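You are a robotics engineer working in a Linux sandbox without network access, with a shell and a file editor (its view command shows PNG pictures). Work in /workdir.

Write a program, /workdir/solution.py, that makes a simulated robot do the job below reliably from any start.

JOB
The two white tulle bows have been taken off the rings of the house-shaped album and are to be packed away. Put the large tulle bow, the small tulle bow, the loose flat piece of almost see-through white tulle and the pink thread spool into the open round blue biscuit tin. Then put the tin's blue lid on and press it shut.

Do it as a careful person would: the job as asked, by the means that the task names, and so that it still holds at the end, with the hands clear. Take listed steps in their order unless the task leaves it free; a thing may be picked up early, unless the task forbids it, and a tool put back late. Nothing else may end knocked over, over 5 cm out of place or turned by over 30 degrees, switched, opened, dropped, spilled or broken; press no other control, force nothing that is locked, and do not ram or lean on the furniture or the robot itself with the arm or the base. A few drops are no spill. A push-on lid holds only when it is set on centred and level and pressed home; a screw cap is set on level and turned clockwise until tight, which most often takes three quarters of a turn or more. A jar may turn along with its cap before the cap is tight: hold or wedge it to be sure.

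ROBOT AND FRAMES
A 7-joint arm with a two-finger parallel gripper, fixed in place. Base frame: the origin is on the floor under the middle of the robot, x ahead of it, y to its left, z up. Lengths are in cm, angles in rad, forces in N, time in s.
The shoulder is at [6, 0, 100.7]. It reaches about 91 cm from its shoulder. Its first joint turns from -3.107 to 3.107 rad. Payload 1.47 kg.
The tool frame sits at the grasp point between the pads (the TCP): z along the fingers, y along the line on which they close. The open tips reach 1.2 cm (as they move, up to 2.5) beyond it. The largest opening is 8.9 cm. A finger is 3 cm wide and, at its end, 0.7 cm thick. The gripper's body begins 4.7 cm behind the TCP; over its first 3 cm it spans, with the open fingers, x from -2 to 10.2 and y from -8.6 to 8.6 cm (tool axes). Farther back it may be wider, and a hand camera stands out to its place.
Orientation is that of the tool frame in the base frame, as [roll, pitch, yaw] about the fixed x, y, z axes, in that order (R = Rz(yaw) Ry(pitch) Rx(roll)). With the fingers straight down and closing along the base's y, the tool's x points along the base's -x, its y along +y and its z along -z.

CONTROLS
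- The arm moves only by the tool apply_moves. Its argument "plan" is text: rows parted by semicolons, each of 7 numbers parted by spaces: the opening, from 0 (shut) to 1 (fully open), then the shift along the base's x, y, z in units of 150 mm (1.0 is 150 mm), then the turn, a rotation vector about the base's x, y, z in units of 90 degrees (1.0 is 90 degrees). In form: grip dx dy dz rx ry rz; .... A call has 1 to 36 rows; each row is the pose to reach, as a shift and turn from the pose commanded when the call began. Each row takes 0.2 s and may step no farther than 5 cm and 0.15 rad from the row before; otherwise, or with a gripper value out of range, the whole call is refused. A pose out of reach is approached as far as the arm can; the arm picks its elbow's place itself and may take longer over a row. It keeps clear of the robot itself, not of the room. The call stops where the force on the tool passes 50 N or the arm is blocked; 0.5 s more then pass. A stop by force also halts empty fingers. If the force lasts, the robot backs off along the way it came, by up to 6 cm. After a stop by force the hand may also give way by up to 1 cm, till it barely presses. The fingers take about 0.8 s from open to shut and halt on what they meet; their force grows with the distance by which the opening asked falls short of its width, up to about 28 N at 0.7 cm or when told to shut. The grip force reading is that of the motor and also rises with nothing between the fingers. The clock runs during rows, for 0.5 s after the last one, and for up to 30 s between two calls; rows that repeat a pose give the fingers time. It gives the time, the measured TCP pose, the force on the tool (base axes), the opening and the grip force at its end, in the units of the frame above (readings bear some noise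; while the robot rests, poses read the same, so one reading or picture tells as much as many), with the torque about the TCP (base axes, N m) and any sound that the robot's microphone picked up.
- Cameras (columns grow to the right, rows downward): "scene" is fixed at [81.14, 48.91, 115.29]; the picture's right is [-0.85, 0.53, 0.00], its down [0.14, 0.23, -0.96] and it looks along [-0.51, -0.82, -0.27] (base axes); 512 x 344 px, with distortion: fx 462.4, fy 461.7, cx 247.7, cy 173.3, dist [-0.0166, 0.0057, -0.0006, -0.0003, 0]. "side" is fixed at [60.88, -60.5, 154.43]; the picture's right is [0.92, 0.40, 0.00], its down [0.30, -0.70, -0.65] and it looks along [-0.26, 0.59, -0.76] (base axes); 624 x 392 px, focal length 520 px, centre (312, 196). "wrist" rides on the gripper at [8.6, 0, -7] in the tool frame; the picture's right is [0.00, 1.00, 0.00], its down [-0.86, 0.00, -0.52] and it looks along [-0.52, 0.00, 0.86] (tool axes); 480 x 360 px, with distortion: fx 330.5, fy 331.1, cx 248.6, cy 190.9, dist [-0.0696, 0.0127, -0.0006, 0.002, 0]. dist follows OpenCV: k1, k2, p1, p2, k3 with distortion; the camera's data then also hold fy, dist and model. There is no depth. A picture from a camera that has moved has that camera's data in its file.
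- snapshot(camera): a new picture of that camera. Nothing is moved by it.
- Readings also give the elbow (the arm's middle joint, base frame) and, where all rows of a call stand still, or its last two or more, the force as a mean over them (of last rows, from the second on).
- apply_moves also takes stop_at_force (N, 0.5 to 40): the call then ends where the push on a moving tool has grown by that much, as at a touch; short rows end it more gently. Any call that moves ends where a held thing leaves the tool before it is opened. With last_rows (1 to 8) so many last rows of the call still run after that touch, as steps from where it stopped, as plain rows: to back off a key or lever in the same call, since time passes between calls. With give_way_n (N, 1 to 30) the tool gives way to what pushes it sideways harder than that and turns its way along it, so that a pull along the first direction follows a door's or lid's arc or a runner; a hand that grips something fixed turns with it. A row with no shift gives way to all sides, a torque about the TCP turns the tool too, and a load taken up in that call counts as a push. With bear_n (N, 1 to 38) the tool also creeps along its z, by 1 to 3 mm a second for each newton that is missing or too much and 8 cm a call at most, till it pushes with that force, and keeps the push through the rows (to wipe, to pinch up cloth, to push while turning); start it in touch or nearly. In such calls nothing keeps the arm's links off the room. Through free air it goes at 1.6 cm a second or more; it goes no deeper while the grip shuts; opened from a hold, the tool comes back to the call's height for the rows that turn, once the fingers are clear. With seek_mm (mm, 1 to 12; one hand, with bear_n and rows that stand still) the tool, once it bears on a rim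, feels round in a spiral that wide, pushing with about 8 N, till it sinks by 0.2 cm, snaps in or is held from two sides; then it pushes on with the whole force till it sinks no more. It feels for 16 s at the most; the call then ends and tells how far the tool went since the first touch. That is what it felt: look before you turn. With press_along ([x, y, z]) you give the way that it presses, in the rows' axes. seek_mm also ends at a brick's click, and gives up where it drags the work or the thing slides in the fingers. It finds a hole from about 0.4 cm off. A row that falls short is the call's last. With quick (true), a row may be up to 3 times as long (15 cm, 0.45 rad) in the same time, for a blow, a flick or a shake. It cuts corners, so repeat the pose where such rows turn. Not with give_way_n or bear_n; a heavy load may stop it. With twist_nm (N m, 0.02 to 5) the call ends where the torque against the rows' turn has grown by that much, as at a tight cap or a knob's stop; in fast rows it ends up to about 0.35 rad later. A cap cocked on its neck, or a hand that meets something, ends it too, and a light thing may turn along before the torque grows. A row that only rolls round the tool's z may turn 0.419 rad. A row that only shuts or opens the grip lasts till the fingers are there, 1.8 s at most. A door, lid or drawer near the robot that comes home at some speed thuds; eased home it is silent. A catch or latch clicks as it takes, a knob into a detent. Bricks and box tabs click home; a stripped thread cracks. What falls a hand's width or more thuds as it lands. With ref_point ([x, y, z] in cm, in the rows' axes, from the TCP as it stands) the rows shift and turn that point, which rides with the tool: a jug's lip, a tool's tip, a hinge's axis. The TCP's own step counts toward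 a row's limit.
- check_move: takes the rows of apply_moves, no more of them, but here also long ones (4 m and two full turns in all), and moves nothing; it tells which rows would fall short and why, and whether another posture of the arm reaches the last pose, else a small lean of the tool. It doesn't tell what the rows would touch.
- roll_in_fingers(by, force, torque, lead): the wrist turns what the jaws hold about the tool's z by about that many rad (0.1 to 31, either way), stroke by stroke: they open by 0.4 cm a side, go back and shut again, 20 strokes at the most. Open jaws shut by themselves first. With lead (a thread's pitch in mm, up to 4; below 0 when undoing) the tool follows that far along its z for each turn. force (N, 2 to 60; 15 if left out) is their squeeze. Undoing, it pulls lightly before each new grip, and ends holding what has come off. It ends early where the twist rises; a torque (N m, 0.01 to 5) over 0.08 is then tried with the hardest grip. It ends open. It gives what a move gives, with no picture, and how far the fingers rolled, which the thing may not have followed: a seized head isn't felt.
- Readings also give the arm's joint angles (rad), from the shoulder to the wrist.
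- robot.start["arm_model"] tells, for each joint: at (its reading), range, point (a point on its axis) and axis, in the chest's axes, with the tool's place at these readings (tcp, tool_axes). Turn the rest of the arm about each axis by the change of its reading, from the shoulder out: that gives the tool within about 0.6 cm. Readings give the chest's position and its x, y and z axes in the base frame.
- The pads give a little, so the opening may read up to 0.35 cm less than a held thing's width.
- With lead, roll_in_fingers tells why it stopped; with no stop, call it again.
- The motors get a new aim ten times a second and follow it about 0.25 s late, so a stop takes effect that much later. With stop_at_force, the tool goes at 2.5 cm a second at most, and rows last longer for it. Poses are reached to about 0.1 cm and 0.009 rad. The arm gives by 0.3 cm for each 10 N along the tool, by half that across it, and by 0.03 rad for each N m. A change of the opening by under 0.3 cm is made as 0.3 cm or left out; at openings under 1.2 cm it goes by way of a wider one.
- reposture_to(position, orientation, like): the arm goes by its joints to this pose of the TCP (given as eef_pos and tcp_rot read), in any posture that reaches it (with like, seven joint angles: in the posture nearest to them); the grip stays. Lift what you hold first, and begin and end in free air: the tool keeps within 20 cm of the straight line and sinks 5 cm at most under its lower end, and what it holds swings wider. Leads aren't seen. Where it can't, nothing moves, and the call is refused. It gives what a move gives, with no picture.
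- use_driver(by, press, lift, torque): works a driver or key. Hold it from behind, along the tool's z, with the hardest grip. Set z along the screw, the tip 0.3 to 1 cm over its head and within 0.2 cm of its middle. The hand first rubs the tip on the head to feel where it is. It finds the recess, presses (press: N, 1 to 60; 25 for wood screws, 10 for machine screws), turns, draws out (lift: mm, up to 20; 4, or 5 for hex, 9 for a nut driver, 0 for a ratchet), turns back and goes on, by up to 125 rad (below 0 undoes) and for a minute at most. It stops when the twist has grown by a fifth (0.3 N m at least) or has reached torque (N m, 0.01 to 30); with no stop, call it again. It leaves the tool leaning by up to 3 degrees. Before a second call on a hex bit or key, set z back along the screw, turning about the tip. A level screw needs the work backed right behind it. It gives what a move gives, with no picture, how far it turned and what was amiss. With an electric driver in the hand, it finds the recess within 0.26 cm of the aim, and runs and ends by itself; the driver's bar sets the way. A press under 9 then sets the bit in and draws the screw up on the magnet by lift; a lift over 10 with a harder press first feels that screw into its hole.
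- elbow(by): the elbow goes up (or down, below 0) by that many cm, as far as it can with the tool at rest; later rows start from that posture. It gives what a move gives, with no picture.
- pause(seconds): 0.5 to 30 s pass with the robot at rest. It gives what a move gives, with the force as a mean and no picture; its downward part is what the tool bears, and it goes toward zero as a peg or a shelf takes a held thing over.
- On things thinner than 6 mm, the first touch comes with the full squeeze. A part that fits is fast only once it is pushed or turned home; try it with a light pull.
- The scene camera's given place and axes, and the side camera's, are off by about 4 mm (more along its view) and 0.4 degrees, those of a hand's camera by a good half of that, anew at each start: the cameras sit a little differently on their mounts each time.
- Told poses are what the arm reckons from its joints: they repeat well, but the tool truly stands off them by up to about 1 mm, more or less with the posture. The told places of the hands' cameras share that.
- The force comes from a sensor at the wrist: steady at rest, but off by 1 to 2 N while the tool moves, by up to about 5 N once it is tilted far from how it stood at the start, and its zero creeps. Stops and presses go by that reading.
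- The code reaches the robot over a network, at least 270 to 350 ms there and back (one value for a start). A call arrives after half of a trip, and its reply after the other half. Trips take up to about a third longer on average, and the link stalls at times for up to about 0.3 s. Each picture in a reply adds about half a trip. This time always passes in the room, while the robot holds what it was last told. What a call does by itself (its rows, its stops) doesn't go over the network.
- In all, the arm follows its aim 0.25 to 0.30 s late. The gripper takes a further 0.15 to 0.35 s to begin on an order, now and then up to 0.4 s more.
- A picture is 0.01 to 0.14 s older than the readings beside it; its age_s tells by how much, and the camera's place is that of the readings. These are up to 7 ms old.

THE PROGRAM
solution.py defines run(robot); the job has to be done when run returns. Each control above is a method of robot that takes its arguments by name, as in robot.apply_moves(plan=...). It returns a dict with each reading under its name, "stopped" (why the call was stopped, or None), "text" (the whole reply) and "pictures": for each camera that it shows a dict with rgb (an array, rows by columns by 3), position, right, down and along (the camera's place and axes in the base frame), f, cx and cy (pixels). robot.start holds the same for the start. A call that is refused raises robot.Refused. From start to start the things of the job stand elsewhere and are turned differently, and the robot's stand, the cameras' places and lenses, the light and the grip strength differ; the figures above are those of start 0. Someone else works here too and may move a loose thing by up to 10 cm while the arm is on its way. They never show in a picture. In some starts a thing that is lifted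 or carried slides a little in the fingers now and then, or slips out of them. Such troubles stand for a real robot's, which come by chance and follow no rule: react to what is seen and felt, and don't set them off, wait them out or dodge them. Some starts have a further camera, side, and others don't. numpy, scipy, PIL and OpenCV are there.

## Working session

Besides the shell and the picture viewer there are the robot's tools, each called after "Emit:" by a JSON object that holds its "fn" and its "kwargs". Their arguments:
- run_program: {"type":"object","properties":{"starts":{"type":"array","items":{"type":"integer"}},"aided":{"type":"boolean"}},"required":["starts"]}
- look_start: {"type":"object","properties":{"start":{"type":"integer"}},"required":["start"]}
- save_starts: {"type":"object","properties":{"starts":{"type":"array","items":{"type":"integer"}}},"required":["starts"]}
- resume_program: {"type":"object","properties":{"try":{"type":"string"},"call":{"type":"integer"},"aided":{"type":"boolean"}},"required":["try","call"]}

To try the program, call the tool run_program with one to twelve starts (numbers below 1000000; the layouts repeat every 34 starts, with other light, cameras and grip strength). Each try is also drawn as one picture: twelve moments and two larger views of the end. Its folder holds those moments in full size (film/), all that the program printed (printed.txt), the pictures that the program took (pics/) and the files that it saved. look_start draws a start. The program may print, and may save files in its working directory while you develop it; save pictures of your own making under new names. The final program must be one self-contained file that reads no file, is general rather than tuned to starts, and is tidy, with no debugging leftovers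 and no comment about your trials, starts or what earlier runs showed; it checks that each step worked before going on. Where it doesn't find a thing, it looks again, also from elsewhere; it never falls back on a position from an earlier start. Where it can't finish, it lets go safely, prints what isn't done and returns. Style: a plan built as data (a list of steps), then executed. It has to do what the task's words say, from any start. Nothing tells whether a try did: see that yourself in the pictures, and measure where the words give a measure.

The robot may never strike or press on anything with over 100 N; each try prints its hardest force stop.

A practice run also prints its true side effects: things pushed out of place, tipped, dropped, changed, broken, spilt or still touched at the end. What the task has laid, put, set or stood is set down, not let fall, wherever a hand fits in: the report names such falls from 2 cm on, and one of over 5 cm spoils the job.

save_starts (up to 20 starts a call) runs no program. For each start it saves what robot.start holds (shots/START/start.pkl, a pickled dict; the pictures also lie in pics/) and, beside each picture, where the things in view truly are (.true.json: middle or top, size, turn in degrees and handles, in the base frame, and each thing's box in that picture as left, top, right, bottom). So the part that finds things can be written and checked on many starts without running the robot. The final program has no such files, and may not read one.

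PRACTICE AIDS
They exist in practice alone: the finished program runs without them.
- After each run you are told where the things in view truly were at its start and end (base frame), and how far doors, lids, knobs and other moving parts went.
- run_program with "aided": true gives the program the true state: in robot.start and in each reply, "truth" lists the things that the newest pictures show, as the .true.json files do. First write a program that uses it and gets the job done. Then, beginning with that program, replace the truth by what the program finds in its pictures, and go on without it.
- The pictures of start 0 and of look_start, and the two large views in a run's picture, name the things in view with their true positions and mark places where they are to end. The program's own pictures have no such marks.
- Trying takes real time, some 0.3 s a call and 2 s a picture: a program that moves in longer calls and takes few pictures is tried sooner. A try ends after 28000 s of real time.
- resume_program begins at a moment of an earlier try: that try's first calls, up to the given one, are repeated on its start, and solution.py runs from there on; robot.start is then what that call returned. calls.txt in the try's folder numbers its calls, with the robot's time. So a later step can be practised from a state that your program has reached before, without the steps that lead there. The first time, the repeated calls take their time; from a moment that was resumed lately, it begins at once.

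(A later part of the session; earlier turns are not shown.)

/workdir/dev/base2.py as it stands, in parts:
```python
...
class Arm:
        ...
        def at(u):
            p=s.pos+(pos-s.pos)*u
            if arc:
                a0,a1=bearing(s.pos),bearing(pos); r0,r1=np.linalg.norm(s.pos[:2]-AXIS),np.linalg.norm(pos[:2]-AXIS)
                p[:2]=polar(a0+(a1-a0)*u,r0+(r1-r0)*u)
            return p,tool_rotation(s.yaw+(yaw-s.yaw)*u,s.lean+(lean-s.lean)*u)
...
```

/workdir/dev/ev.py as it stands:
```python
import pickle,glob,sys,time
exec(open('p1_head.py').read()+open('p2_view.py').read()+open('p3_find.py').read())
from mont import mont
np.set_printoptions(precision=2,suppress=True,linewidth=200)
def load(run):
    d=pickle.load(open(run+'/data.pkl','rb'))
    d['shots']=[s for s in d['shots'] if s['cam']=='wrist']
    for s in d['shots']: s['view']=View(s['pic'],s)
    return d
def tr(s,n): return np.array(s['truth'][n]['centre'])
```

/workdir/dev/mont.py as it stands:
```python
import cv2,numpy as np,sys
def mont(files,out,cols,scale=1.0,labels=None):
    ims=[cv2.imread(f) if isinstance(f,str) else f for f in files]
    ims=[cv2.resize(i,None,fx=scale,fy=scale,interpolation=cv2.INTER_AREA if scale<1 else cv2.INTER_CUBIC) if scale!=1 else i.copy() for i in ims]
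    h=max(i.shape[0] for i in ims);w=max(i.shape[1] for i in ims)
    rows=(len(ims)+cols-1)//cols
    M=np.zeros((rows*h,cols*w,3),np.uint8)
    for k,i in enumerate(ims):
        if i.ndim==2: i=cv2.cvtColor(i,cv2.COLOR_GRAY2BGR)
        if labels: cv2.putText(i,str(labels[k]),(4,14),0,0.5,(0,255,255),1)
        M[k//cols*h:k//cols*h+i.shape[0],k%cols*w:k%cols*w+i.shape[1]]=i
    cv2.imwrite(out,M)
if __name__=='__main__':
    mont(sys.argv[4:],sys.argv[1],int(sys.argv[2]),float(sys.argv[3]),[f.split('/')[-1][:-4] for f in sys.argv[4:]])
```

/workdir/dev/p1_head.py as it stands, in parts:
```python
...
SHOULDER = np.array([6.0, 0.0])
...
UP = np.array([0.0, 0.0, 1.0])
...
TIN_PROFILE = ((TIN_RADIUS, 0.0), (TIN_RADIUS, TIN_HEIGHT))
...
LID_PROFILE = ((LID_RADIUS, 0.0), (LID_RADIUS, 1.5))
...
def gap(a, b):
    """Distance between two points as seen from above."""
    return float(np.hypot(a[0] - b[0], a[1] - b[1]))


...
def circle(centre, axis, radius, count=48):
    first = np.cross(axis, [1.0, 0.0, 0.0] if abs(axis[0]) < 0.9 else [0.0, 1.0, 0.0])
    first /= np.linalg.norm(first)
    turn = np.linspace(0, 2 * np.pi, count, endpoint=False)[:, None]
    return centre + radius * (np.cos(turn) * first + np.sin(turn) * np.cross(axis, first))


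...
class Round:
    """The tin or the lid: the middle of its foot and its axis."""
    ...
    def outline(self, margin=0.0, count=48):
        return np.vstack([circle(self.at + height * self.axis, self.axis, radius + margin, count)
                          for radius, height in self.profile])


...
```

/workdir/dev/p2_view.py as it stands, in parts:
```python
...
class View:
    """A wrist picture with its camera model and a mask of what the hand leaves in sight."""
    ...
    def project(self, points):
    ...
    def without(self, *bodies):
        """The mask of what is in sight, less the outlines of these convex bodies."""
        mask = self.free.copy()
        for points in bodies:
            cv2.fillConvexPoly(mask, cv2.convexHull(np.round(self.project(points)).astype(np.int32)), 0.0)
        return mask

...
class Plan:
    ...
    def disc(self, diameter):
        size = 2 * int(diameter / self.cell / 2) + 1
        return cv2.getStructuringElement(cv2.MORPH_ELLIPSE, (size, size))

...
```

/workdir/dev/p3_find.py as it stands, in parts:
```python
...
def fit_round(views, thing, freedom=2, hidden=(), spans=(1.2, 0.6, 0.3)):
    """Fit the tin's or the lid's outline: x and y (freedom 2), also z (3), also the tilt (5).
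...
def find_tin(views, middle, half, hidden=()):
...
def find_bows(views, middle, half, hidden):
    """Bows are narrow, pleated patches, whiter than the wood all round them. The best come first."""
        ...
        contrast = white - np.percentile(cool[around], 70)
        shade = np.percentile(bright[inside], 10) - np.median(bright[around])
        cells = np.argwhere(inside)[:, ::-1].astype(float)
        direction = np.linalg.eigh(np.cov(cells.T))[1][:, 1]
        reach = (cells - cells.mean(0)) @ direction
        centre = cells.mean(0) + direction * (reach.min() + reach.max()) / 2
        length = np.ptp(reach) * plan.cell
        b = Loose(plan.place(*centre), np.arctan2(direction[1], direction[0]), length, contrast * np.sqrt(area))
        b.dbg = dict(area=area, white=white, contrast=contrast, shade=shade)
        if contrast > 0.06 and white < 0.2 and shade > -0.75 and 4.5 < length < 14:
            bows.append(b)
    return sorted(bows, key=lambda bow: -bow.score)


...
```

View /workdir/dev/m.png

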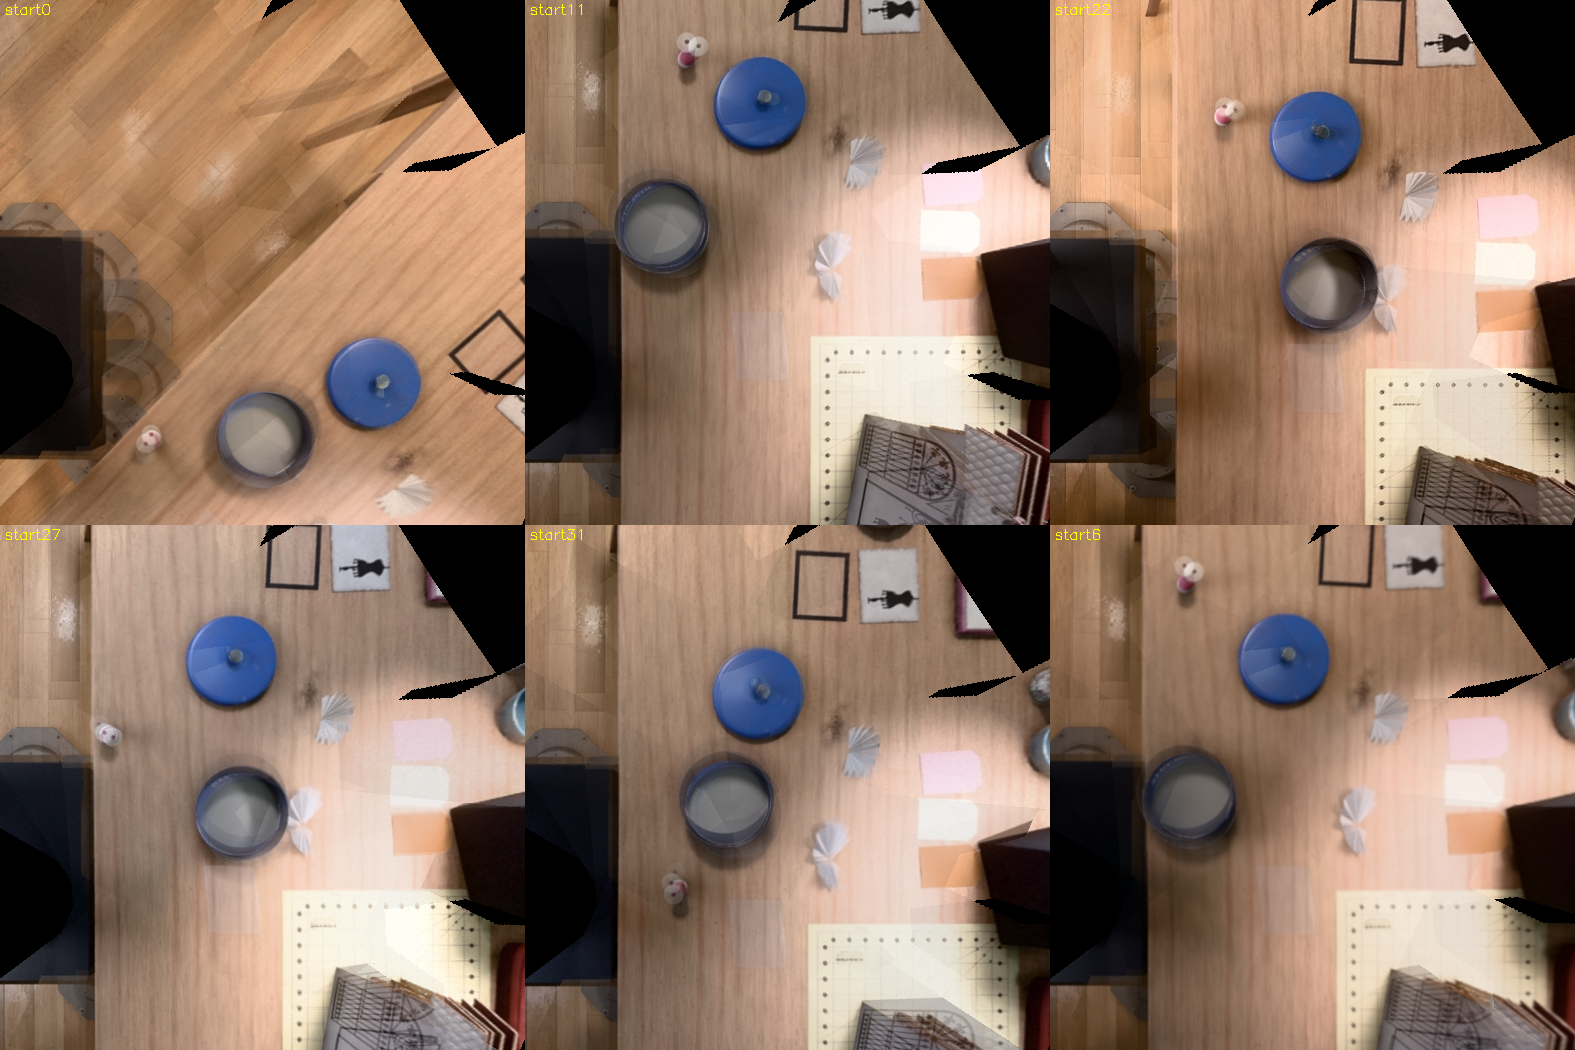

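```bash
cd /workdir/dev; python - <<'E'
s=open('p3_find.py').read()
s=s.replace("b.dbg = dict(area=area, white=white, contrast=contrast, shade=shade)",
"""core = cv2.erode(inside.astype(np.uint8), plan.disc(1.3)) > 0
        fine = bright - cv2.GaussianBlur(bright, (0, 0), 1.0 / plan.cell)
        fine2 = cv2.GaussianBlur(bright, (0, 0), 0.7) - cv2.GaussianBlur(bright, (0, 0), 1.5)
        width = np.ptp((cells - cells.mean(0)) @ [-direction[1], direction[0]]) * plan.cell
        b.dbg = dict(area=area, width=width, white=white, contrast=contrast, shade=shade, tex=100*np.std(fine2[core]) if core.any() else 0, sp=100*np.ptp(np.percentile(bright[core],[10,90])) if core.any() else 0,
                     ring=np.percentile(bright[around], 15) - np.median(bright[around]), rb=np.median(bright[around]), rc=np.median(cool[around]))""")
open('p3_find.py','w').write(s)
E
cat > ev1.py <<'E'
from ev import *
rows=[]
for run in sorted(glob.glob('../runs/006_*')):
    d=load(run); S=d['shots'][9]; V=[s['view'] for s in d['shots'][:10]]; mid=np.array([42,12.]); t0=time.time()
    tin=Round(TIN_PROFILE,np.array([*tr(S,'biscuit tin')[:2],76])); lid=Round(LID_PROFILE,np.array([*tr(S,'lid')[:2],76]))
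    hid=[x.outline(.6) for x in (tin,lid) if x]
    for b in find_bows(V,mid,56,hid):
        if not 15<gap(b.at,SHOULDER)<73: continue
        n=min(('large tulle bow','small tulle bow'),key=lambda n:gap(b.at,tr(S,n)))
        rows.append((n[:5] if gap(b.at,tr(S,n))<3 else 'FALSE',run[17:],np.round(b.at[:2]),np.array([b.length,*b.dbg.values()])))
print('len',*b.dbg)
for r in sorted(rows,key=lambda r:r[0]): print(*r)
E
python ev1.py
```

```text
len area width white contrast shade tex sp ring rb rc
FALSE 0 [  5. -17.] [13.02 47.43  5.4  -0.67  0.2   0.22  1.53 19.38 -0.65  4.59 -0.92]
FALSE 0 [-9. 21.] [ 6.31 15.39  3.06 -0.22  0.23 -0.44 13.82 70.13 -0.8   3.72 -0.58]
FALSE 0 [ 15. -15.] [ 4.88 13.14  3.7  -0.49  0.23 -0.11  2.56 17.52 -1.02  4.44 -0.76]
FALSE 0 [38. 32.] [ 8.58 24.48  3.63 -0.52  0.12  0.03  1.12 12.57 -0.11  4.96 -0.65]
FALSE 0 [ 68. -38.] [ 8.94 31.5   3.84 -0.07  0.1   0.07  8.46  1.55 -0.11  5.4  -0.2 ]
FALSE 0 [36. 14.] [11.63 33.03  5.39 -0.69  0.08  0.03  0.96 11.17 -0.07  4.72 -0.79]
FALSE 0 [24. 37.] [ 8.4  26.91  4.53 -0.5   0.08  0.05  1.28 11.42 -0.06  4.99 -0.59]
FALSE 0 [-11.  31.] [11.29 34.2   5.1  -0.67  0.07  0.04  1.41 18.06 -0.1   4.5  -0.86]
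FALSE 10 [ 8. 25.] [13.5  40.05  4.07 -0.27  0.26 -0.2   4.49 14.68 -0.64  4.51 -0.58]
FALSE 10 [ 16. -16.] [ 6.79 18.54  4.08 -0.34  0.22 -0.54  2.19 33.6  -0.48  4.57 -0.62]
FALSE 10 [70. 17.] [ 9.63 53.91  6.82 -0.08  0.11  0.07  0.24  1.12 -0.05  5.4  -0.2 ]
FALSE 10 [50. 55.] [10.22 59.85  7.86 -0.53  0.1  -0.    4.43 10.52 -0.37  4.64 -0.64]
FALSE 10 [  4. -15.] [ 8.12 17.1   5.03 -0.25  0.13 -0.47 11.2   8.52 -0.52  4.68 -0.43]
FALSE 10 [ 74. -14.] [ 9.3  29.61  5.7  -0.14  0.09  0.07  1.99  4.93 -0.54  5.39 -0.33]
FALSE 11 [ 8. 25.] [13.5  42.84  4.11 -0.15  0.22 -0.12  6.21 24.14 -0.69  4.33 -0.46]
FALSE 11 [70. 23.] [10.5  58.5   7.78 -0.02  0.12  0.06  0.21  0.97 -0.15  5.46 -0.16]
FALSE 15 [22. -7.] [ 4.69 10.71  3.35 -0.37  0.34  0.21  4.29 24.84 -1.14  3.77 -0.81]
FALSE 15 [22.  2.] [ 4.79 12.06  3.71 -0.55  0.21 -0.16  6.75 70.21 -0.86  3.9  -0.88]
FALSE 15 [ 18. -16.] [10.82 40.41  5.99 -0.44  0.09 -0.43  6.2  43.64 -0.78  4.24 -0.6 ]
FALSE 15 [21. 11.] [ 7.86 19.26  4.22 -0.47  0.08 -0.17  3.72 35.72 -0.72  4.04 -0.82]
FALSE 22 [  8. -29.] [ 8.11 15.39  3.6  -1.72  0.08  0.06  1.83 24.53 -0.26  3.75 -1.93]
FALSE 22 [-9. 29.] [ 8.3  25.65  5.   -0.3   0.06 -0.08  1.38 18.86 -0.23  5.08 -0.38]
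FALSE 22 [21. 21.] [ 5.82 10.08  3.24 -0.49  0.1  -0.18  0.87 13.78 -0.85  4.74 -0.61]
FALSE 26 [70. 18.] [ 9.22 55.35  6.7  -0.07  0.11  0.07  0.25  1.89 -0.14  5.27 -0.19]
FALSE 26 [ -0. -18.] [ 9.23 15.21  4.02 -0.86  0.17  0.02  9.96 29.67 -0.21  3.95 -1.1 ]
FALSE 26 [  6. -28.] [ 9.6  12.06  1.89 -1.42  0.11  0.08  0.    0.   -0.19  3.68 -1.65]
FALSE 26 [13. 44.] [ 5.4  11.88  2.47 -0.4   0.11  0.16  1.51 15.78 -0.3   4.68 -0.54]
FALSE 26 [ 14. -43.] [ 4.95 11.34  3.36 -1.79  0.08  0.1   3.27 18.95 -0.14  3.2  -1.94]
FALSE 27 [ 8. 25.] [12.91 42.12  4.17 -0.05  0.2  -0.28  6.17 45.31 -0.68  4.65 -0.35]
FALSE 27 [ 16. -16.] [ 6.8  16.47  3.77 -0.14  0.19 -0.51  2.09 27.96 -0.56  4.58 -0.36]
FALSE 27 [69. 18.] [ 8.92 50.67  6.34 -0.03  0.1   0.06  0.32  1.47 -0.03  5.37 -0.15]
FALSE 27 [14. 44.] [ 5.69 11.79  2.49 -0.19  0.09  0.17  1.23 14.35 -0.22  4.96 -0.31]
FALSE 27 [ 14. -43.] [ 4.8  10.08  2.62 -0.86  0.06 -0.06  4.19 16.99 -0.14  4.03 -0.94]
FALSE 29 [23.  3.] [ 8.74 26.55  5.61 -0.55  0.28 -0.04  6.36 72.04 -0.85  3.8  -0.92]
FALSE 29 [75. 13.] [ 9.41 58.14  6.66 -0.05  0.12  0.09  0.19  0.8  -0.09  5.4  -0.18]
FALSE 29 [76. 21.] [ 9.2  55.98  6.27 -0.08  0.11  0.06  0.2   2.38 -0.06  5.35 -0.25]
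FALSE 29 [22. -8.] [ 4.84 10.89  3.51 -0.41  0.21  0.07  3.62 13.57 -1.1   3.66 -0.77]
FALSE 29 [13. 47.] [13.58 32.49  4.9  -0.3   0.1   0.13  2.93 22.13 -0.34  4.83 -0.42]
FALSE 29 [22. 11.] [ 7.44 10.71  2.24 -0.41  0.09 -0.3   8.35 31.29 -0.78  3.98 -0.74]
FALSE 29 [  8. -32.] [13.81 17.55  1.77 -1.    0.06 -0.2   2.01 25.41 -0.31  4.07 -1.17]
FALSE 31 [ 8. 25.] [13.8  42.93  4.05 -0.11  0.28 -0.15  5.54 23.81 -0.8   4.39 -0.44]
FALSE 31 [ 16. -16.] [ 6.59 18.81  4.13 -0.08  0.29 -0.73  2.43 51.86 -0.82  4.44 -0.41]
FALSE 31 [70. 13.] [ 9.17 58.05  7.17 -0.02  0.13  0.08  0.26  1.5  -0.15  5.39 -0.17]
FALSE 31 [70. 20.] [ 9.24 55.17  6.42 -0.06  0.12  0.06  0.25  3.66 -0.06  5.37 -0.22]
FALSE 31 [ -1. -18.] [ 7.89 17.37  4.04 -0.22  0.11  0.09 12.31 16.37 -0.2   4.51 -0.35]
FALSE 31 [ 74. -20.] [11.32 29.79  3.42 -0.05  0.07 -0.31  6.39 40.99 -0.78  5.09 -0.17]
FALSE 31 [14. 44.] [ 6.   11.79  2.73 -0.31  0.1   0.2   1.79 18.23 -0.25  4.77 -0.44]
FALSE 31 [-11.  28.] [ 8.06 23.4   4.49 -0.15  0.06 -0.06  1.38 10.94 -0.21  4.71 -0.24]
FALSE 4 [ 8. 25.] [12.63 41.76  4.25 -0.    0.14 -0.29  5.55 37.74 -0.63  4.58 -0.3 ]
FALSE 4 [ 15. -16.] [ 6.18 14.13  3.59 -0.1   0.19 -0.42  2.22 44.97 -0.45  4.19 -0.36]
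FALSE 4 [14. 44.] [ 6.02 15.3   3.02 -0.12  0.09  0.11  2.29 22.57 -0.35  4.83 -0.24]
FALSE 4 [ 14. -42.] [ 4.63 10.89  4.19 -0.92  0.1   0.05  6.32 17.8  -0.11  3.64 -1.05]
FALSE 4 [ 74. -21.] [ 9.9  26.01  2.9  -0.03  0.06 -0.16  3.88 24.88 -0.48  5.19 -0.11]
FALSE 6 [70. 18.] [ 9.18 55.35  6.29 -0.06  0.13  0.07  0.26  2.02 -0.09  5.39 -0.21]
FALSE 6 [ 16. -16.] [ 6.6  16.29  4.15 -0.32  0.16 -0.69  2.8  40.82 -0.69  4.21 -0.53]
FALSE 6 [-8. 21.] [  9.35  17.91   3.06   0.12   0.14  -0.65  11.34 127.66  -0.87   3.31  -0.53]
FALSE 6 [ -1. -19.] [ 9.77 18.36  4.37 -0.48  0.12  0.1   7.63 18.42 -0.25  4.22 -0.66]
FALSE 6 [-1. 30.] [10.8  36.36  4.57 -0.49  0.08  0.02  0.72  7.64 -0.15  4.54 -0.59]
FALSE 6 [71. 25.] [ 9.32 44.64  6.1  -0.11  0.07  0.04  0.13  2.09 -0.08  5.36 -0.23]
FALSE 6 [-11.  28.] [ 7.09 18.9   5.66 -0.37  0.07 -0.05  1.34  9.33 -0.24  4.43 -0.47]
FALSE 6 [13. 45.] [ 4.81 10.08  2.58 -0.39  0.1   0.15  1.96 14.26 -0.25  4.72 -0.51]
FALSE 9 [-7. 21.] [  9.96  20.52   2.88   0.05   0.18  -0.21  12.09 107.53  -0.7    3.93  -0.34]
FALSE 9 [ 11. -31.] [12.66 45.45  4.85 -0.43  0.1  -0.09  1.38 39.23 -0.41  4.61 -0.61]
FALSE 9 [ 50. -25.] [11.45 41.13  5.72 -0.13  0.1   0.08  2.58  8.17 -0.11  5.38 -0.26]
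FALSE 9 [70. 20.] [ 8.97 47.52  5.72 -0.    0.09  0.05  0.13  0.84 -0.03  5.49 -0.14]
FALSE 9 [ 74. -20.] [10.23 45.45  6.38 -0.07  0.09 -0.09  3.22 21.83 -0.62  5.37 -0.22]
FALSE 9 [14. 43.] [ 5.71 11.43  2.44 -0.33  0.1   0.12  1.42 13.52 -0.2   5.07 -0.46]
large 0 [ 52. -27.] [ 9.84 30.51  5.06 -0.15  0.1   0.02  0.96  6.9  -0.12  5.35 -0.29]
large 10 [52. 12.] [10.48 34.11  5.26 -0.16  0.12  0.04  5.71  3.92 -0.15  5.37 -0.29]
large 11 [52. 17.] [10.53 34.56  4.93 -0.07  0.16 -0.1   2.19 19.76 -0.17  5.36 -0.26]
large 15 [56. 19.] [ 7.19 20.16  3.89 -0.09  0.07 -0.07  1.62 14.68 -0.19  5.4  -0.2 ]
large 22 [57. 12.] [10.24 32.13  4.72 -0.17  0.16 -0.21  6.58 19.39 -0.24  5.32 -0.34]
large 26 [51. 13.] [10.06 32.94  4.84 -0.14  0.15 -0.06  1.53 14.44 -0.13  5.16 -0.32]
large 27 [51. 13.] [10.46 30.6   4.49 -0.03  0.2  -0.06  6.2  11.96 -0.07  5.37 -0.24]
large 29 [57.  8.] [10.27 35.28  5.14 -0.13  0.14 -0.1   2.45 17.68 -0.15  5.34 -0.28]
large 31 [51.  7.] [10.23 34.29  4.99 -0.    0.25 -0.13  2.85 22.35 -0.21  5.28 -0.26]
large 4 [51.  7.] [10.27 33.75  5.11  0.    0.17  0.06  0.83  4.91 -0.06  5.32 -0.19]
large 6 [52. 13.] [10.27 33.66  4.92 -0.09  0.21 -0.1   2.25 18.62 -0.18  5.28 -0.32]
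large 9 [52.  7.] [10.5  34.83  5.11 -0.04  0.15  0.03  1.1   5.54 -0.09  5.43 -0.22]
small 0 [ 67. -20.] [ 7.84 34.65  5.6  -0.17  0.16 -0.04  1.73 23.98 -0.18  5.22 -0.36]
small 10 [57. 28.] [ 7.64 33.03  5.24 -0.23  0.16 -0.16  3.31 42.02 -0.13  5.2  -0.45]
small 11 [57. 34.] [ 7.87 34.02  5.25 -0.07  0.21 -0.13  1.95 30.68 -0.27  5.13 -0.3 ]
small 15 [61. 33.] [ 8.06 35.91  5.87 -0.12  0.14 -0.1   2.27 30.16 -0.25  5.2  -0.28]
small 22 [61. 28.] [ 8.11 34.74  5.39 -0.16  0.21 -0.18  2.78 43.51 -0.17  5.12 -0.41]
small 26 [56. 29.] [ 7.71 32.94  5.14 -0.15  0.2  -0.12  1.65 28.03 -0.2   5.03 -0.38]
small 27 [56. 29.] [ 7.66 32.31  5.05 -0.05  0.22 -0.14  2.07 32.58 -0.23  5.16 -0.27]
small 29 [62. 24.] [ 8.17 35.64  5.56 -0.13  0.17 -0.23  2.78 40.58 -0.24  5.09 -0.32]
small 31 [56. 23.] [ 7.54 32.22  4.97 -0.    0.26 -0.13  1.76 27.52 -0.21  5.07 -0.29]
small 4 [56. 24.] [ 7.72 32.04  5.01 -0.    0.19 -0.09  1.79 27.36 -0.19  5.23 -0.21]
small 6 [57. 29.] [ 7.97 33.48  5.2  -0.09  0.25 -0.1   1.72 26.52 -0.25  5.09 -0.36]
small 9 [56. 23.] [ 7.6  31.05  4.94 -0.09  0.17 -0.19  2.68 38.5  -0.17  5.31 -0.34]
```

```bash
cd /workdir/dev; cat > ev3.py <<'E'
from ev import *
import json
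ims=[];lab=[];rows=[]
for n in range(34):
    st=pickle.load(open(f'../shots/{n}/start.pkl','rb'))
    v=View(st['pictures']['wrist'],st)
    f=glob.glob(f'../shots/{n}/**/*wrist*.true.json',recursive=True)
    T=json.load(open(f[0])); T=T if isinstance(T,list) else T.get('things',T)
    t=[x for x in T if x['name']=='large tulle bow']
    if not t: continue
    c=np.array(t[0]['centre']); px=v.project(circle(c,UP,7.0))
    ok=(px[:,0]>0)&(px[:,0]<479)&(px[:,1]>0)&(px[:,1]<359)
    if ok.sum()<10: continue
    col=np.percentile([v.rgb[int(p[1]),int(p[0])] for p in px[ok]],80,axis=0); rows.append((int(col[2]),n,col))
print([(n,list(map(int,c))) for _,n,c in sorted(rows,key=lambda r:-r[0])])
for r in ('0','4','15','9'):
    d=load(f'../runs/006_start{r}')
    for s in d['shots']:
        if s['tag'] in('large tulle bow high','large tulle bow low','tulle piece low'): ims.append(s['pic']['rgb'][...,::-1].copy()); lab.append(r+s['tag']+str(s['eef_pos']))
mont(ims,'m.png',3,.9,lab)
E
python ev3.py
```

```text
[(33, [255, 255, 233]), (5, [255, 244, 223]), (4, [251, 224, 211]), (9, [255, 223, 206]), (28, [254, 215, 205]), (21, [255, 223, 204]), (18, [255, 223, 201]), (3, [247, 214, 199]), (16, [255, 222, 195]), (30, [255, 217, 194]), (10, [251, 214, 192]), (24, [255, 220, 192]), (14, [249, 209, 188]), (27, [236, 204, 186]), (19, [254, 214, 184]), (22, [255, 210, 183]), (12, [253, 210, 182]), (11, [229, 195, 181]), (7, [237, 195, 178]), (32, [252, 201, 178]), (6, [240, 196, 177]), (23, [254, 203, 176]), (1, [253, 204, 174]), (31, [233, 193, 172]), (29, [238, 194, 170]), (2, [220, 186, 168]), (17, [246, 197, 168]), (13, [213, 182, 165]), (15, [228, 186, 161]), (0, [225, 174, 150]), (20, [205, 165, 147]), (26, [207, 166, 147]), (8, [200, 164, 141]), (25, [200, 163, 139])]
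```

View /workdir/dev/m.png

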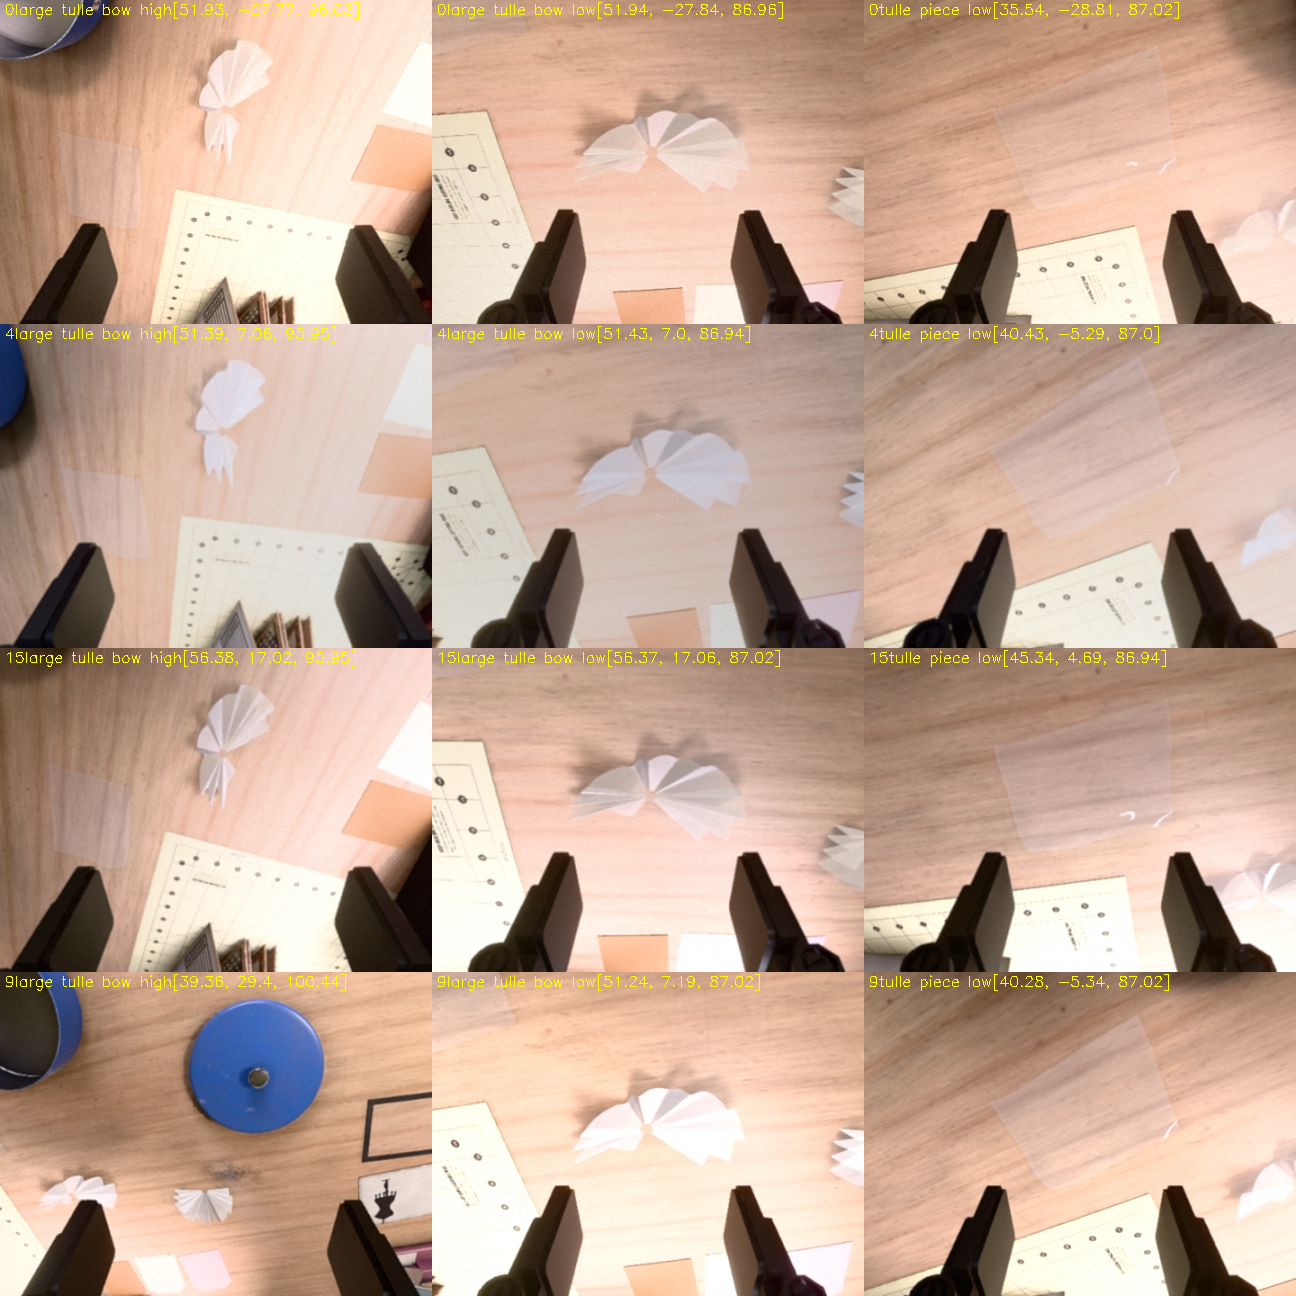

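```bash
cd /workdir/dev; cat > ev4.py <<'E'
from ev import *
ims=[];lab=[]
def draw(v,things,hid=()):
    im=(v.rgb[...,::-1]*(0.5+0.5*v.without(*hid))[...,None]).astype(np.uint8).copy()
    for t in things:
        if t is not None:
            for p in v.project(t.outline()): cv2.circle(im,(int(p[0]),int(p[1])),1,(0,255,0),-1)
    return im
for run in sorted(glob.glob('../runs/007_*')):
    d=load(run); print(run[8:])
    for s in d['shots']:
        v=s['view']; tag=s['tag']; T=tr(s,'biscuit tin'); tool=Rotation.from_euler('xyz',s['tcp_rot'])
        if tag.endswith(' over') or tag.endswith(' in'):
            hid=[tool.apply([[x,y,z] for x in (-3,3) for y in (-4,4) for z in (0,4)])+s['eef_pos']] if 'over' in tag and 'bow' in tag else []
            tin=find_tin([v],T[:2]+[2,3],12,hid)
            if tin is None: print('  ',tag,None)
            else:
                t3,sh,g=fit_round([v],tin,3,hid,(0.5,0.3,0.3))
                print('  ',tag,(tin.at-T)[:2],'free z',t3.at-[*T[:2],76],round(sh,2),g)
            if '10' in run and 'in' not in tag or '6' in run and 'in' in tag: ims.append(draw(v,[tin],hid)); lab.append(tag)
        if tag in('lid hover','lid held','lid check','end'):
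            L=s['truth']['lid']; foot=np.array([*L['centre'][:2],L['foot_top_z'][0]])
            for fr in (3,5):
                lid,sh,g=fit_round([v],Round(LID_PROFILE,foot+[.3,.2,.2]),fr)
                print('  ',tag,fr,lid.at-foot,lid.axis[:2],round(sh,2),g,L['tilt'],end=';')
            print()
            if '10' in run: ims.append(draw(v,[lid])); lab.append(tag)
mont(ims,'m.png',4,.8,lab)
E
python ev4.py
```

```text
007_start10
   large tulle bow over [ 0.11 -0.13] free z [ 0.11 -0.13  0.  ] 0.98 51
   large tulle bow in None
   small tulle bow over [ 0.12 -0.12] free z [ 0.12 -0.12 -0.01] 0.98 51
   small tulle bow in [ 0.11 -0.11] free z [ 0.12 -0.11 -0.03] 1.0 71
   tulle piece over [ 0.12 -0.13] free z [ 0.13 -0.13 -0.02] 0.99 77
   tulle piece in [ 0.11 -0.14] free z [ 0.12 -0.15 -0.03] 0.97 75
   spool over [ 0.12 -0.17] free z [ 0.13 -0.17 -0.03] 1.0 65
   spool in [ 0.14 -0.14] free z [ 0.15 -0.15 -0.04] 1.0 72
   lid hover 3 [ 0.27 -0.19 -0.33] [0. 0.] 1.0 80 0;   lid hover 5 [ 0.28 -0.19 -0.36] [-0.01  0.01] 1.0 80 0;
   lid held 3 [ 0.3  -0.1  -0.17] [0. 0.] 0.92 60 0;   lid held 5 [ 0.3  -0.11 -0.17] [-0.01  0.01] 0.92 60 0;
   lid check 3 [ 0.19 -0.24 -0.16] [0. 0.] 0.97 64 0;   lid check 5 [ 0.21 -0.25 -0.17] [-0.    0.02] 0.95 62 0;
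   end 3 [ 0.09 -0.25 -0.39] [0. 0.] 1.0 97 0;   end 5 [ 0.09 -0.25 -0.41] [-0.  0.] 1.0 97 0;
007_start13
   large tulle bow over [-0.22  0.08] free z [-0.22  0.09 -0.04] 0.96 51
   large tulle bow in [-0.17  0.15] free z [-0.19  0.16 -0.07] 0.99 81
   small tulle bow over [-0.17  0.11] free z [-0.17  0.11 -0.02] 0.96 50
   small tulle bow in [-0.15  0.16] free z [-0.17  0.18 -0.07] 1.0 83
   tulle piece over [-0.13 -0.  ] free z [-0.13 -0.01 -0.12] 1.0 79
   tulle piece in [-0.19 -0.02] free z [-0.19 -0.03 -0.16] 1.0 78
   spool over [-0.14 -0.07] free z [-0.13 -0.09 -0.13] 1.0 66
   spool in [-0.17 -0.07] free z [-0.16 -0.1  -0.16] 1.0 73
   lid hover 3 [-0.11 -0.24 -0.41] [0. 0.] 1.0 80 0;   lid hover 5 [-0.1  -0.24 -0.44] [-0.    0.01] 1.0 80 0;
   lid held 3 [-0.06 -0.16 -0.37] [0. 0.] 1.0 67 0;   lid held 5 [-0.04 -0.16 -0.37] [0.   0.01] 1.0 67 0;
   lid check 3 [-0.13 -0.11 -0.21] [0. 0.] 0.98 65 1;   lid check 5 [-0.11 -0.1  -0.21] [0.01 0.01] 0.98 65 1;
   end 3 [-0.23 -0.15 -0.48] [0. 0.] 1.0 98 0;   end 5 [-0.23 -0.15 -0.5 ] [0.01 0.01] 1.0 98 0;
007_start5
   large tulle bow over [-0.21  0.3 ] free z [-0.15  0.35  0.28] 1.0 55
   large tulle bow in None
   small tulle bow over [-0.23  0.25] free z [-0.17  0.3   0.26] 1.0 55
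   small tulle bow in [-0.26  0.36] free z [-0.18  0.33  0.28] 1.0 67
   tulle piece over [-0.23  0.25] free z [-0.16  0.31  0.26] 1.0 79
   tulle piece in [-0.16  0.24] free z [-0.13  0.31  0.26] 1.0 78
   spool over [-0.13  0.23] free z [-0.12  0.33  0.27] 1.0 67
   spool in [-0.13  0.22] free z [-0.11  0.32  0.29] 1.0 73
   lid hover 3 [-0.16  0.22 -0.01] [0. 0.] 1.0 80 0;   lid hover 5 [-0.17  0.21 -0.06] [-0.02  0.01] 1.0 80 0;
   lid held 3 [-0.2   0.19  0.05] [0. 0.] 1.0 65 0;   lid held 5 [-0.2   0.18  0.04] [-0.01  0.01] 1.0 65 0;
   lid check 3 [-0.13  0.23  0.12] [0. 0.] 0.98 65 0;   lid check 5 [-0.12  0.23  0.11] [-0.    0.01] 0.98 65 0;
   end 3 [-0.09  0.26 -0.1 ] [0. 0.] 1.0 98 0;   end 5 [-0.1   0.26 -0.13] [-0.01  0.  ] 1.0 98 0;
007_start6
   large tulle bow over [ 0.38 -0.14] free z [ 0.38 -0.13 -0.1 ] 1.0 51
   large tulle bow in [ 0.34 -0.14] free z [ 0.38 -0.13 -0.11] 1.0 67
   small tulle bow over [ 0.37 -0.11] free z [ 0.37 -0.1  -0.11] 1.0 52
   small tulle bow in [ 0.34 -0.13] free z [ 0.36 -0.12 -0.09] 1.0 72
   tulle piece over [ 0.37 -0.15] free z [ 0.39 -0.14 -0.13] 1.0 78
   tulle piece in [ 0.37 -0.15] free z [ 0.4  -0.15 -0.13] 1.0 76
   spool over [ 0.43 -0.16] free z [ 0.44 -0.18 -0.11] 0.98 63
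   spool in [ 0.4  -0.15] free z [ 0.43 -0.17 -0.12] 0.99 71
   lid hover 3 [ 0.48 -0.13 -0.43] [0. 0.] 1.0 79 0;   lid hover 5 [ 0.48 -0.13 -0.47] [-0.01  0.01] 1.0 78 0;
   lid held 3 [ 0.41 -0.12 -0.33] [0. 0.] 1.0 64 0;   lid held 5 [ 0.42 -0.12 -0.34] [-0.01  0.  ] 1.0 65 0;
   lid check 3 [ 0.41 -0.27 -0.31] [0. 0.] 0.95 61 0;   lid check 5 [ 0.42 -0.27 -0.31] [-0.01  0.01] 0.97 62 0;
   end 3 [ 0.45 -0.19 -0.48] [0. 0.] 1.0 94 0;   end 5 [ 0.45 -0.19 -0.52] [-0.01  0.01] 1.0 94 0;
```

View /workdir/dev/m.png

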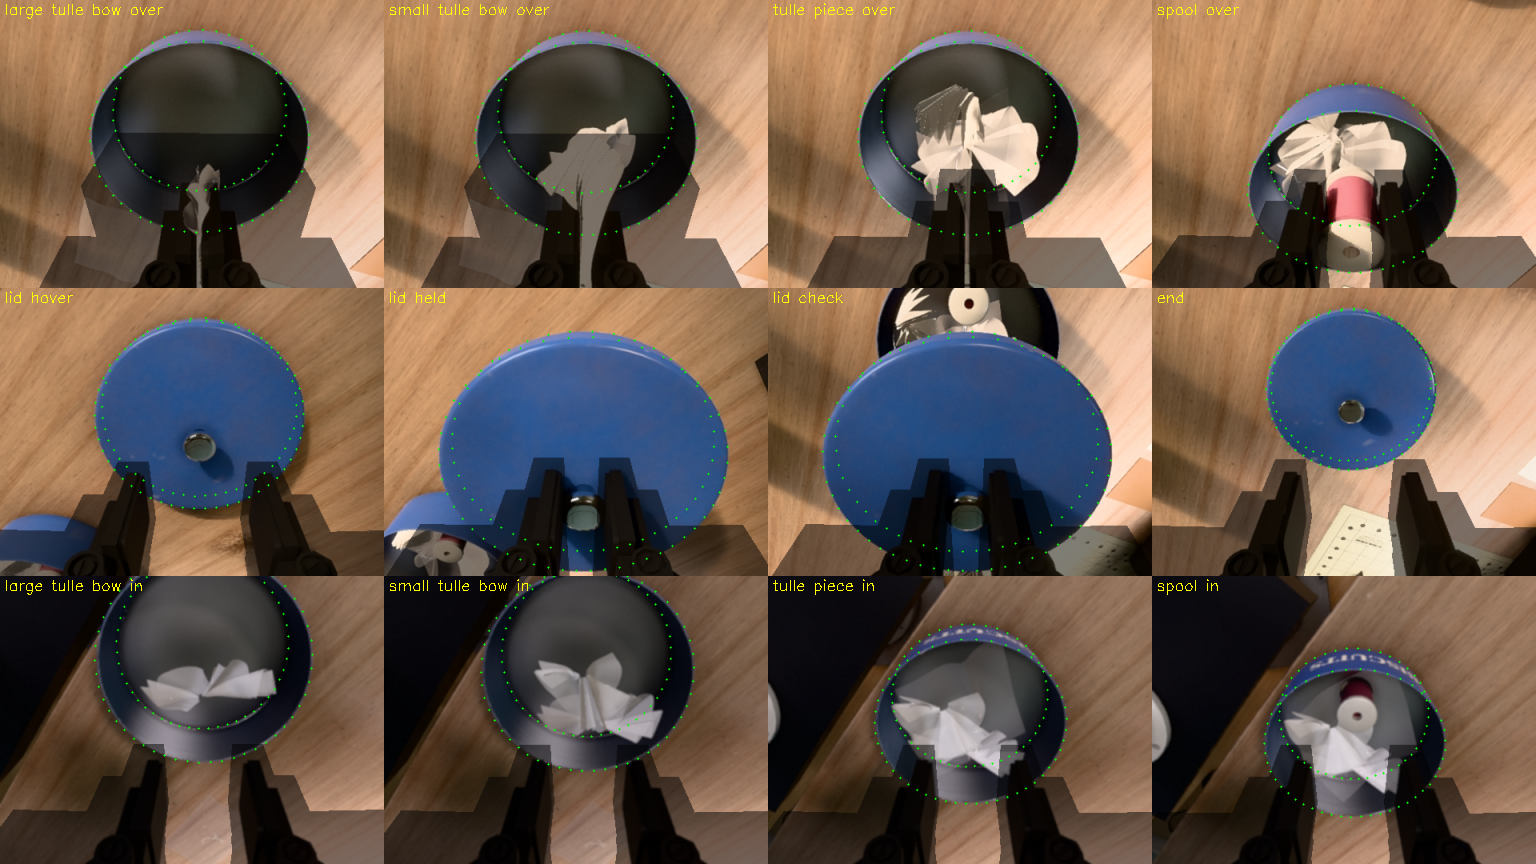

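```bash
cd /workdir/dev; cat > ev5.py <<'E'
from ev import *
D=[load(r) for r in sorted(glob.glob('../runs/007_*'))]
def inframe(s,e):
    m=Rotation.from_euler('xyz',s['tcp_rot']).as_matrix(); return np.array([-m[:,0]@e,m[:,1]@e,e[2]])
for R,h in ((7.1,1.5),(7.0,1.5),(7.0,1.6),(7.0,1.4),(6.95,1.5),(7.0,1.3)):
    out={}
    for d in D:
        s=[s for s in d['shots'] if s['tag']=='spool in'][0]; T=np.array([*tr(s,'biscuit tin')[:2],76])
        b=inframe(s,fit_round([s['view']],Round(TIN_PROFILE,T),3)[0].at-T)
        for s in d['shots']:
            if s['tag'] in('lid hover','lid held','lid check','end'):
                L=s['truth']['lid']; foot=np.array([*L['centre'][:2],L['foot_top_z'][0]])
                lid,sh,g=fit_round([s['view']],Round(((R,0),(R,h)),foot),5)
                out.setdefault(s['tag'],[]).append([*(inframe(s,lid.at-foot)-b),*(100*inframe(s,lid.axis)[:2])])
    print(R,h,*[f'{k[-5:]} {np.mean(v,0)}' for k,v in out.items()])
print(np.std(out['lid check'],0),np.std(out['lid held'],0))
E
python ev5.py; cat ../runs/007_start6/log.txt | cut -c1-190 | tail -32
```

```text
7.1 1.5 hover [ 0.08 -0.03 -0.33 -1.21  0.02]  held [ 0.06 -0.01 -0.21 -0.92  0.29] check [ 0.07 -0.02 -0.14 -1.07  0.41] end [ 0.04 -0.05 -0.38 -0.86 -0.16]
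7.0 1.5 hover [-0.04 -0.03 -0.1  -1.16  0.04]  held [-0.06 -0.01 -0.06 -0.91  0.29] check [-0.05 -0.02  0.01 -1.04  0.47] end [-0.08 -0.05 -0.09 -0.85 -0.21]
7.0 1.6 hover [-0.03 -0.03 -0.2  -1.02  0.03]  held [-0.06 -0.01 -0.16 -0.7   0.27] check [-0.04 -0.02 -0.09 -0.9   0.5 ] end [-0.07 -0.05 -0.19 -0.79 -0.24]
7.0 1.4 hover [-0.04 -0.03 -0.01 -1.29  0.03]  held [-0.07 -0.01  0.04 -1.04  0.24] check [-0.05 -0.02  0.1  -1.2   0.43] end [-0.08 -0.05  0.01 -0.94 -0.23]
6.95 1.5 hover [-0.1  -0.03  0.01 -1.13  0.03]  held [-0.12 -0.01  0.01 -0.87  0.31] check [-0.11 -0.02  0.08 -1.05  0.47] end [-0.14 -0.05  0.05 -0.87 -0.17]
7.0 1.3 hover [-0.05 -0.03  0.09 -1.43 -0.01]  held [-0.08 -0.01  0.13 -1.24  0.18] check [-0.06 -0.02  0.2  -1.35  0.43] end [-0.08 -0.05  0.1  -1.07 -0.29]
[0.03 0.05 0.06 0.47 0.6 ] [0.05 0.06 0.04 0.43 0.62]
    small tulle bow [-1.  -2.1 77.1] top 79.7 open 0.37 r [2.8 2.6 3.5 2.3] z [78.2 79.  79.5 78.2]
    tulle piece [-0.8  0.  78. ] top 80.7 open 0.82 r [6.5 6.3 5.7 4.8] z [76.6 78.1 79.8 78.3]
 73.3 [24.79, 50.1, 85.93] [-0.1, 0.0, 0.1] 5.33 0.0  [] 2
 75.7 [24.67, 50.22, 85.92] [0.0, 0.2, 0.0] 5.33 0.1  [] 1
 77.2 [24.64, 50.17, 80.09] [0.2, 0.5, 0.1] 5.33 0.1  [] 1
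shut 79.4 [24.63, 50.15, 80.12] [-0.2, 0.2, 0.5] 2.74 28.0  [] 2
 80.7 [24.69, 50.12, 86.86] [-0.1, 0.4, -0.3] 2.74 27.7  [] 1
 84.0 [23.28, 18.78, 86.87] [-0.3, 0.4, -0.5] 2.74 28.0  [] 3
 85.8 [23.25, 18.76, 81.94] [-0.2, 0.3, -0.3] 2.74 27.6  [] 4
set 87.8 [23.33, 18.8, 80.54] [0.1, 0.3, 0.8] 2.74 27.2 stopped in row 5: the force on the tool changed by [] 13
    thread spool [-2.1  2.5 78.6] 0 [76.4, 80.7]
 89.4 [23.32, 18.79, 80.53] [-0.2, 0.2, 0.2] 4.0 0.1  [] 6
 91.0 [23.15, 18.75, 89.99] [-0.1, 0.2, 0.2] 4.0 0.0  [] 2
    large tulle bow [ 2.6 -3.3 77. ] top 80.1 open 0.39 r [5.5 2.4 6.2 5.5] z [78.6 76.7 78.8 80.1]
    small tulle bow [-0.7 -1.9 77.2] top 79.8 open 0.37 r [3.1 2.5 3.3 2.7] z [78.2 79.2 79.6 78.1]
    tulle piece [-0.2  0.4 78.2] top 81.6 open 0.82 r [6.4 5.7 4.5 5.5] z [77.8 79.7 81.6 78.9]
    thread spool [-2.   2.6 78.6] 0 [76.4, 80.7]
 94.9 [39.91, 37.89, 85.98] [-0.3, 0.6, -0.1] 4.88 0.1  [] 2
 96.5 [39.9, 37.88, 85.98] [-0.3, 0.5, -0.2] 4.88 0.0  [] 1
 98.0 [39.95, 37.87, 80.46] [-0.6, 0.4, -0.7] 4.88 0.0  [] 1
shut 101.0 [39.95, 37.91, 80.44] [0.0, -1.1, 2.0] 2.07 28.3  [] 3
 102.4 [39.89, 37.9, 88.92] [-0.2, 0.2, -0.5] 2.07 28.2  [] 2
 105.4 [27.92, 13.1, 93.86] [-0.5, 0.3, -0.9] 2.07 27.3  [] 3
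 107.1 [25.33, 16.18, 87.91] [-0.3, -0.1, -0.9] 2.07 28.1  [] 1
 108.2 [25.29, 16.25, 86.16] [-0.2, 0.0, -0.9] 2.07 27.7  [] 1
seat 110.8 [25.39, 16.26, 84.16] [-0.2, 0.1, 1.3] 2.07 28.2 stopped in row 8: the force on the tool changed by [] 11
    lid [ 0.1  0.  81.4] 0 [79.7, 83.1]
press 112.3 [25.36, 16.27, 84.03] [-2.9, -0.5, 10.6] 2.07 27.6  ['heard: snap'] 4
    lid [ 0.   0.  81.3] 0 [79.6, 83.0]
 114.4 [25.32, 16.16, 84.55] [-0.4, 0.5, 0.5] 4.44 0.0  ['heard: pop'] 6
 115.9 [25.31, 16.18, 94.44] [-0.2, 0.4, 0.0] 4.44 0.1  [] 1
    lid [ 0.  -0.1 81.4] 0 [79.7, 83.1]
```

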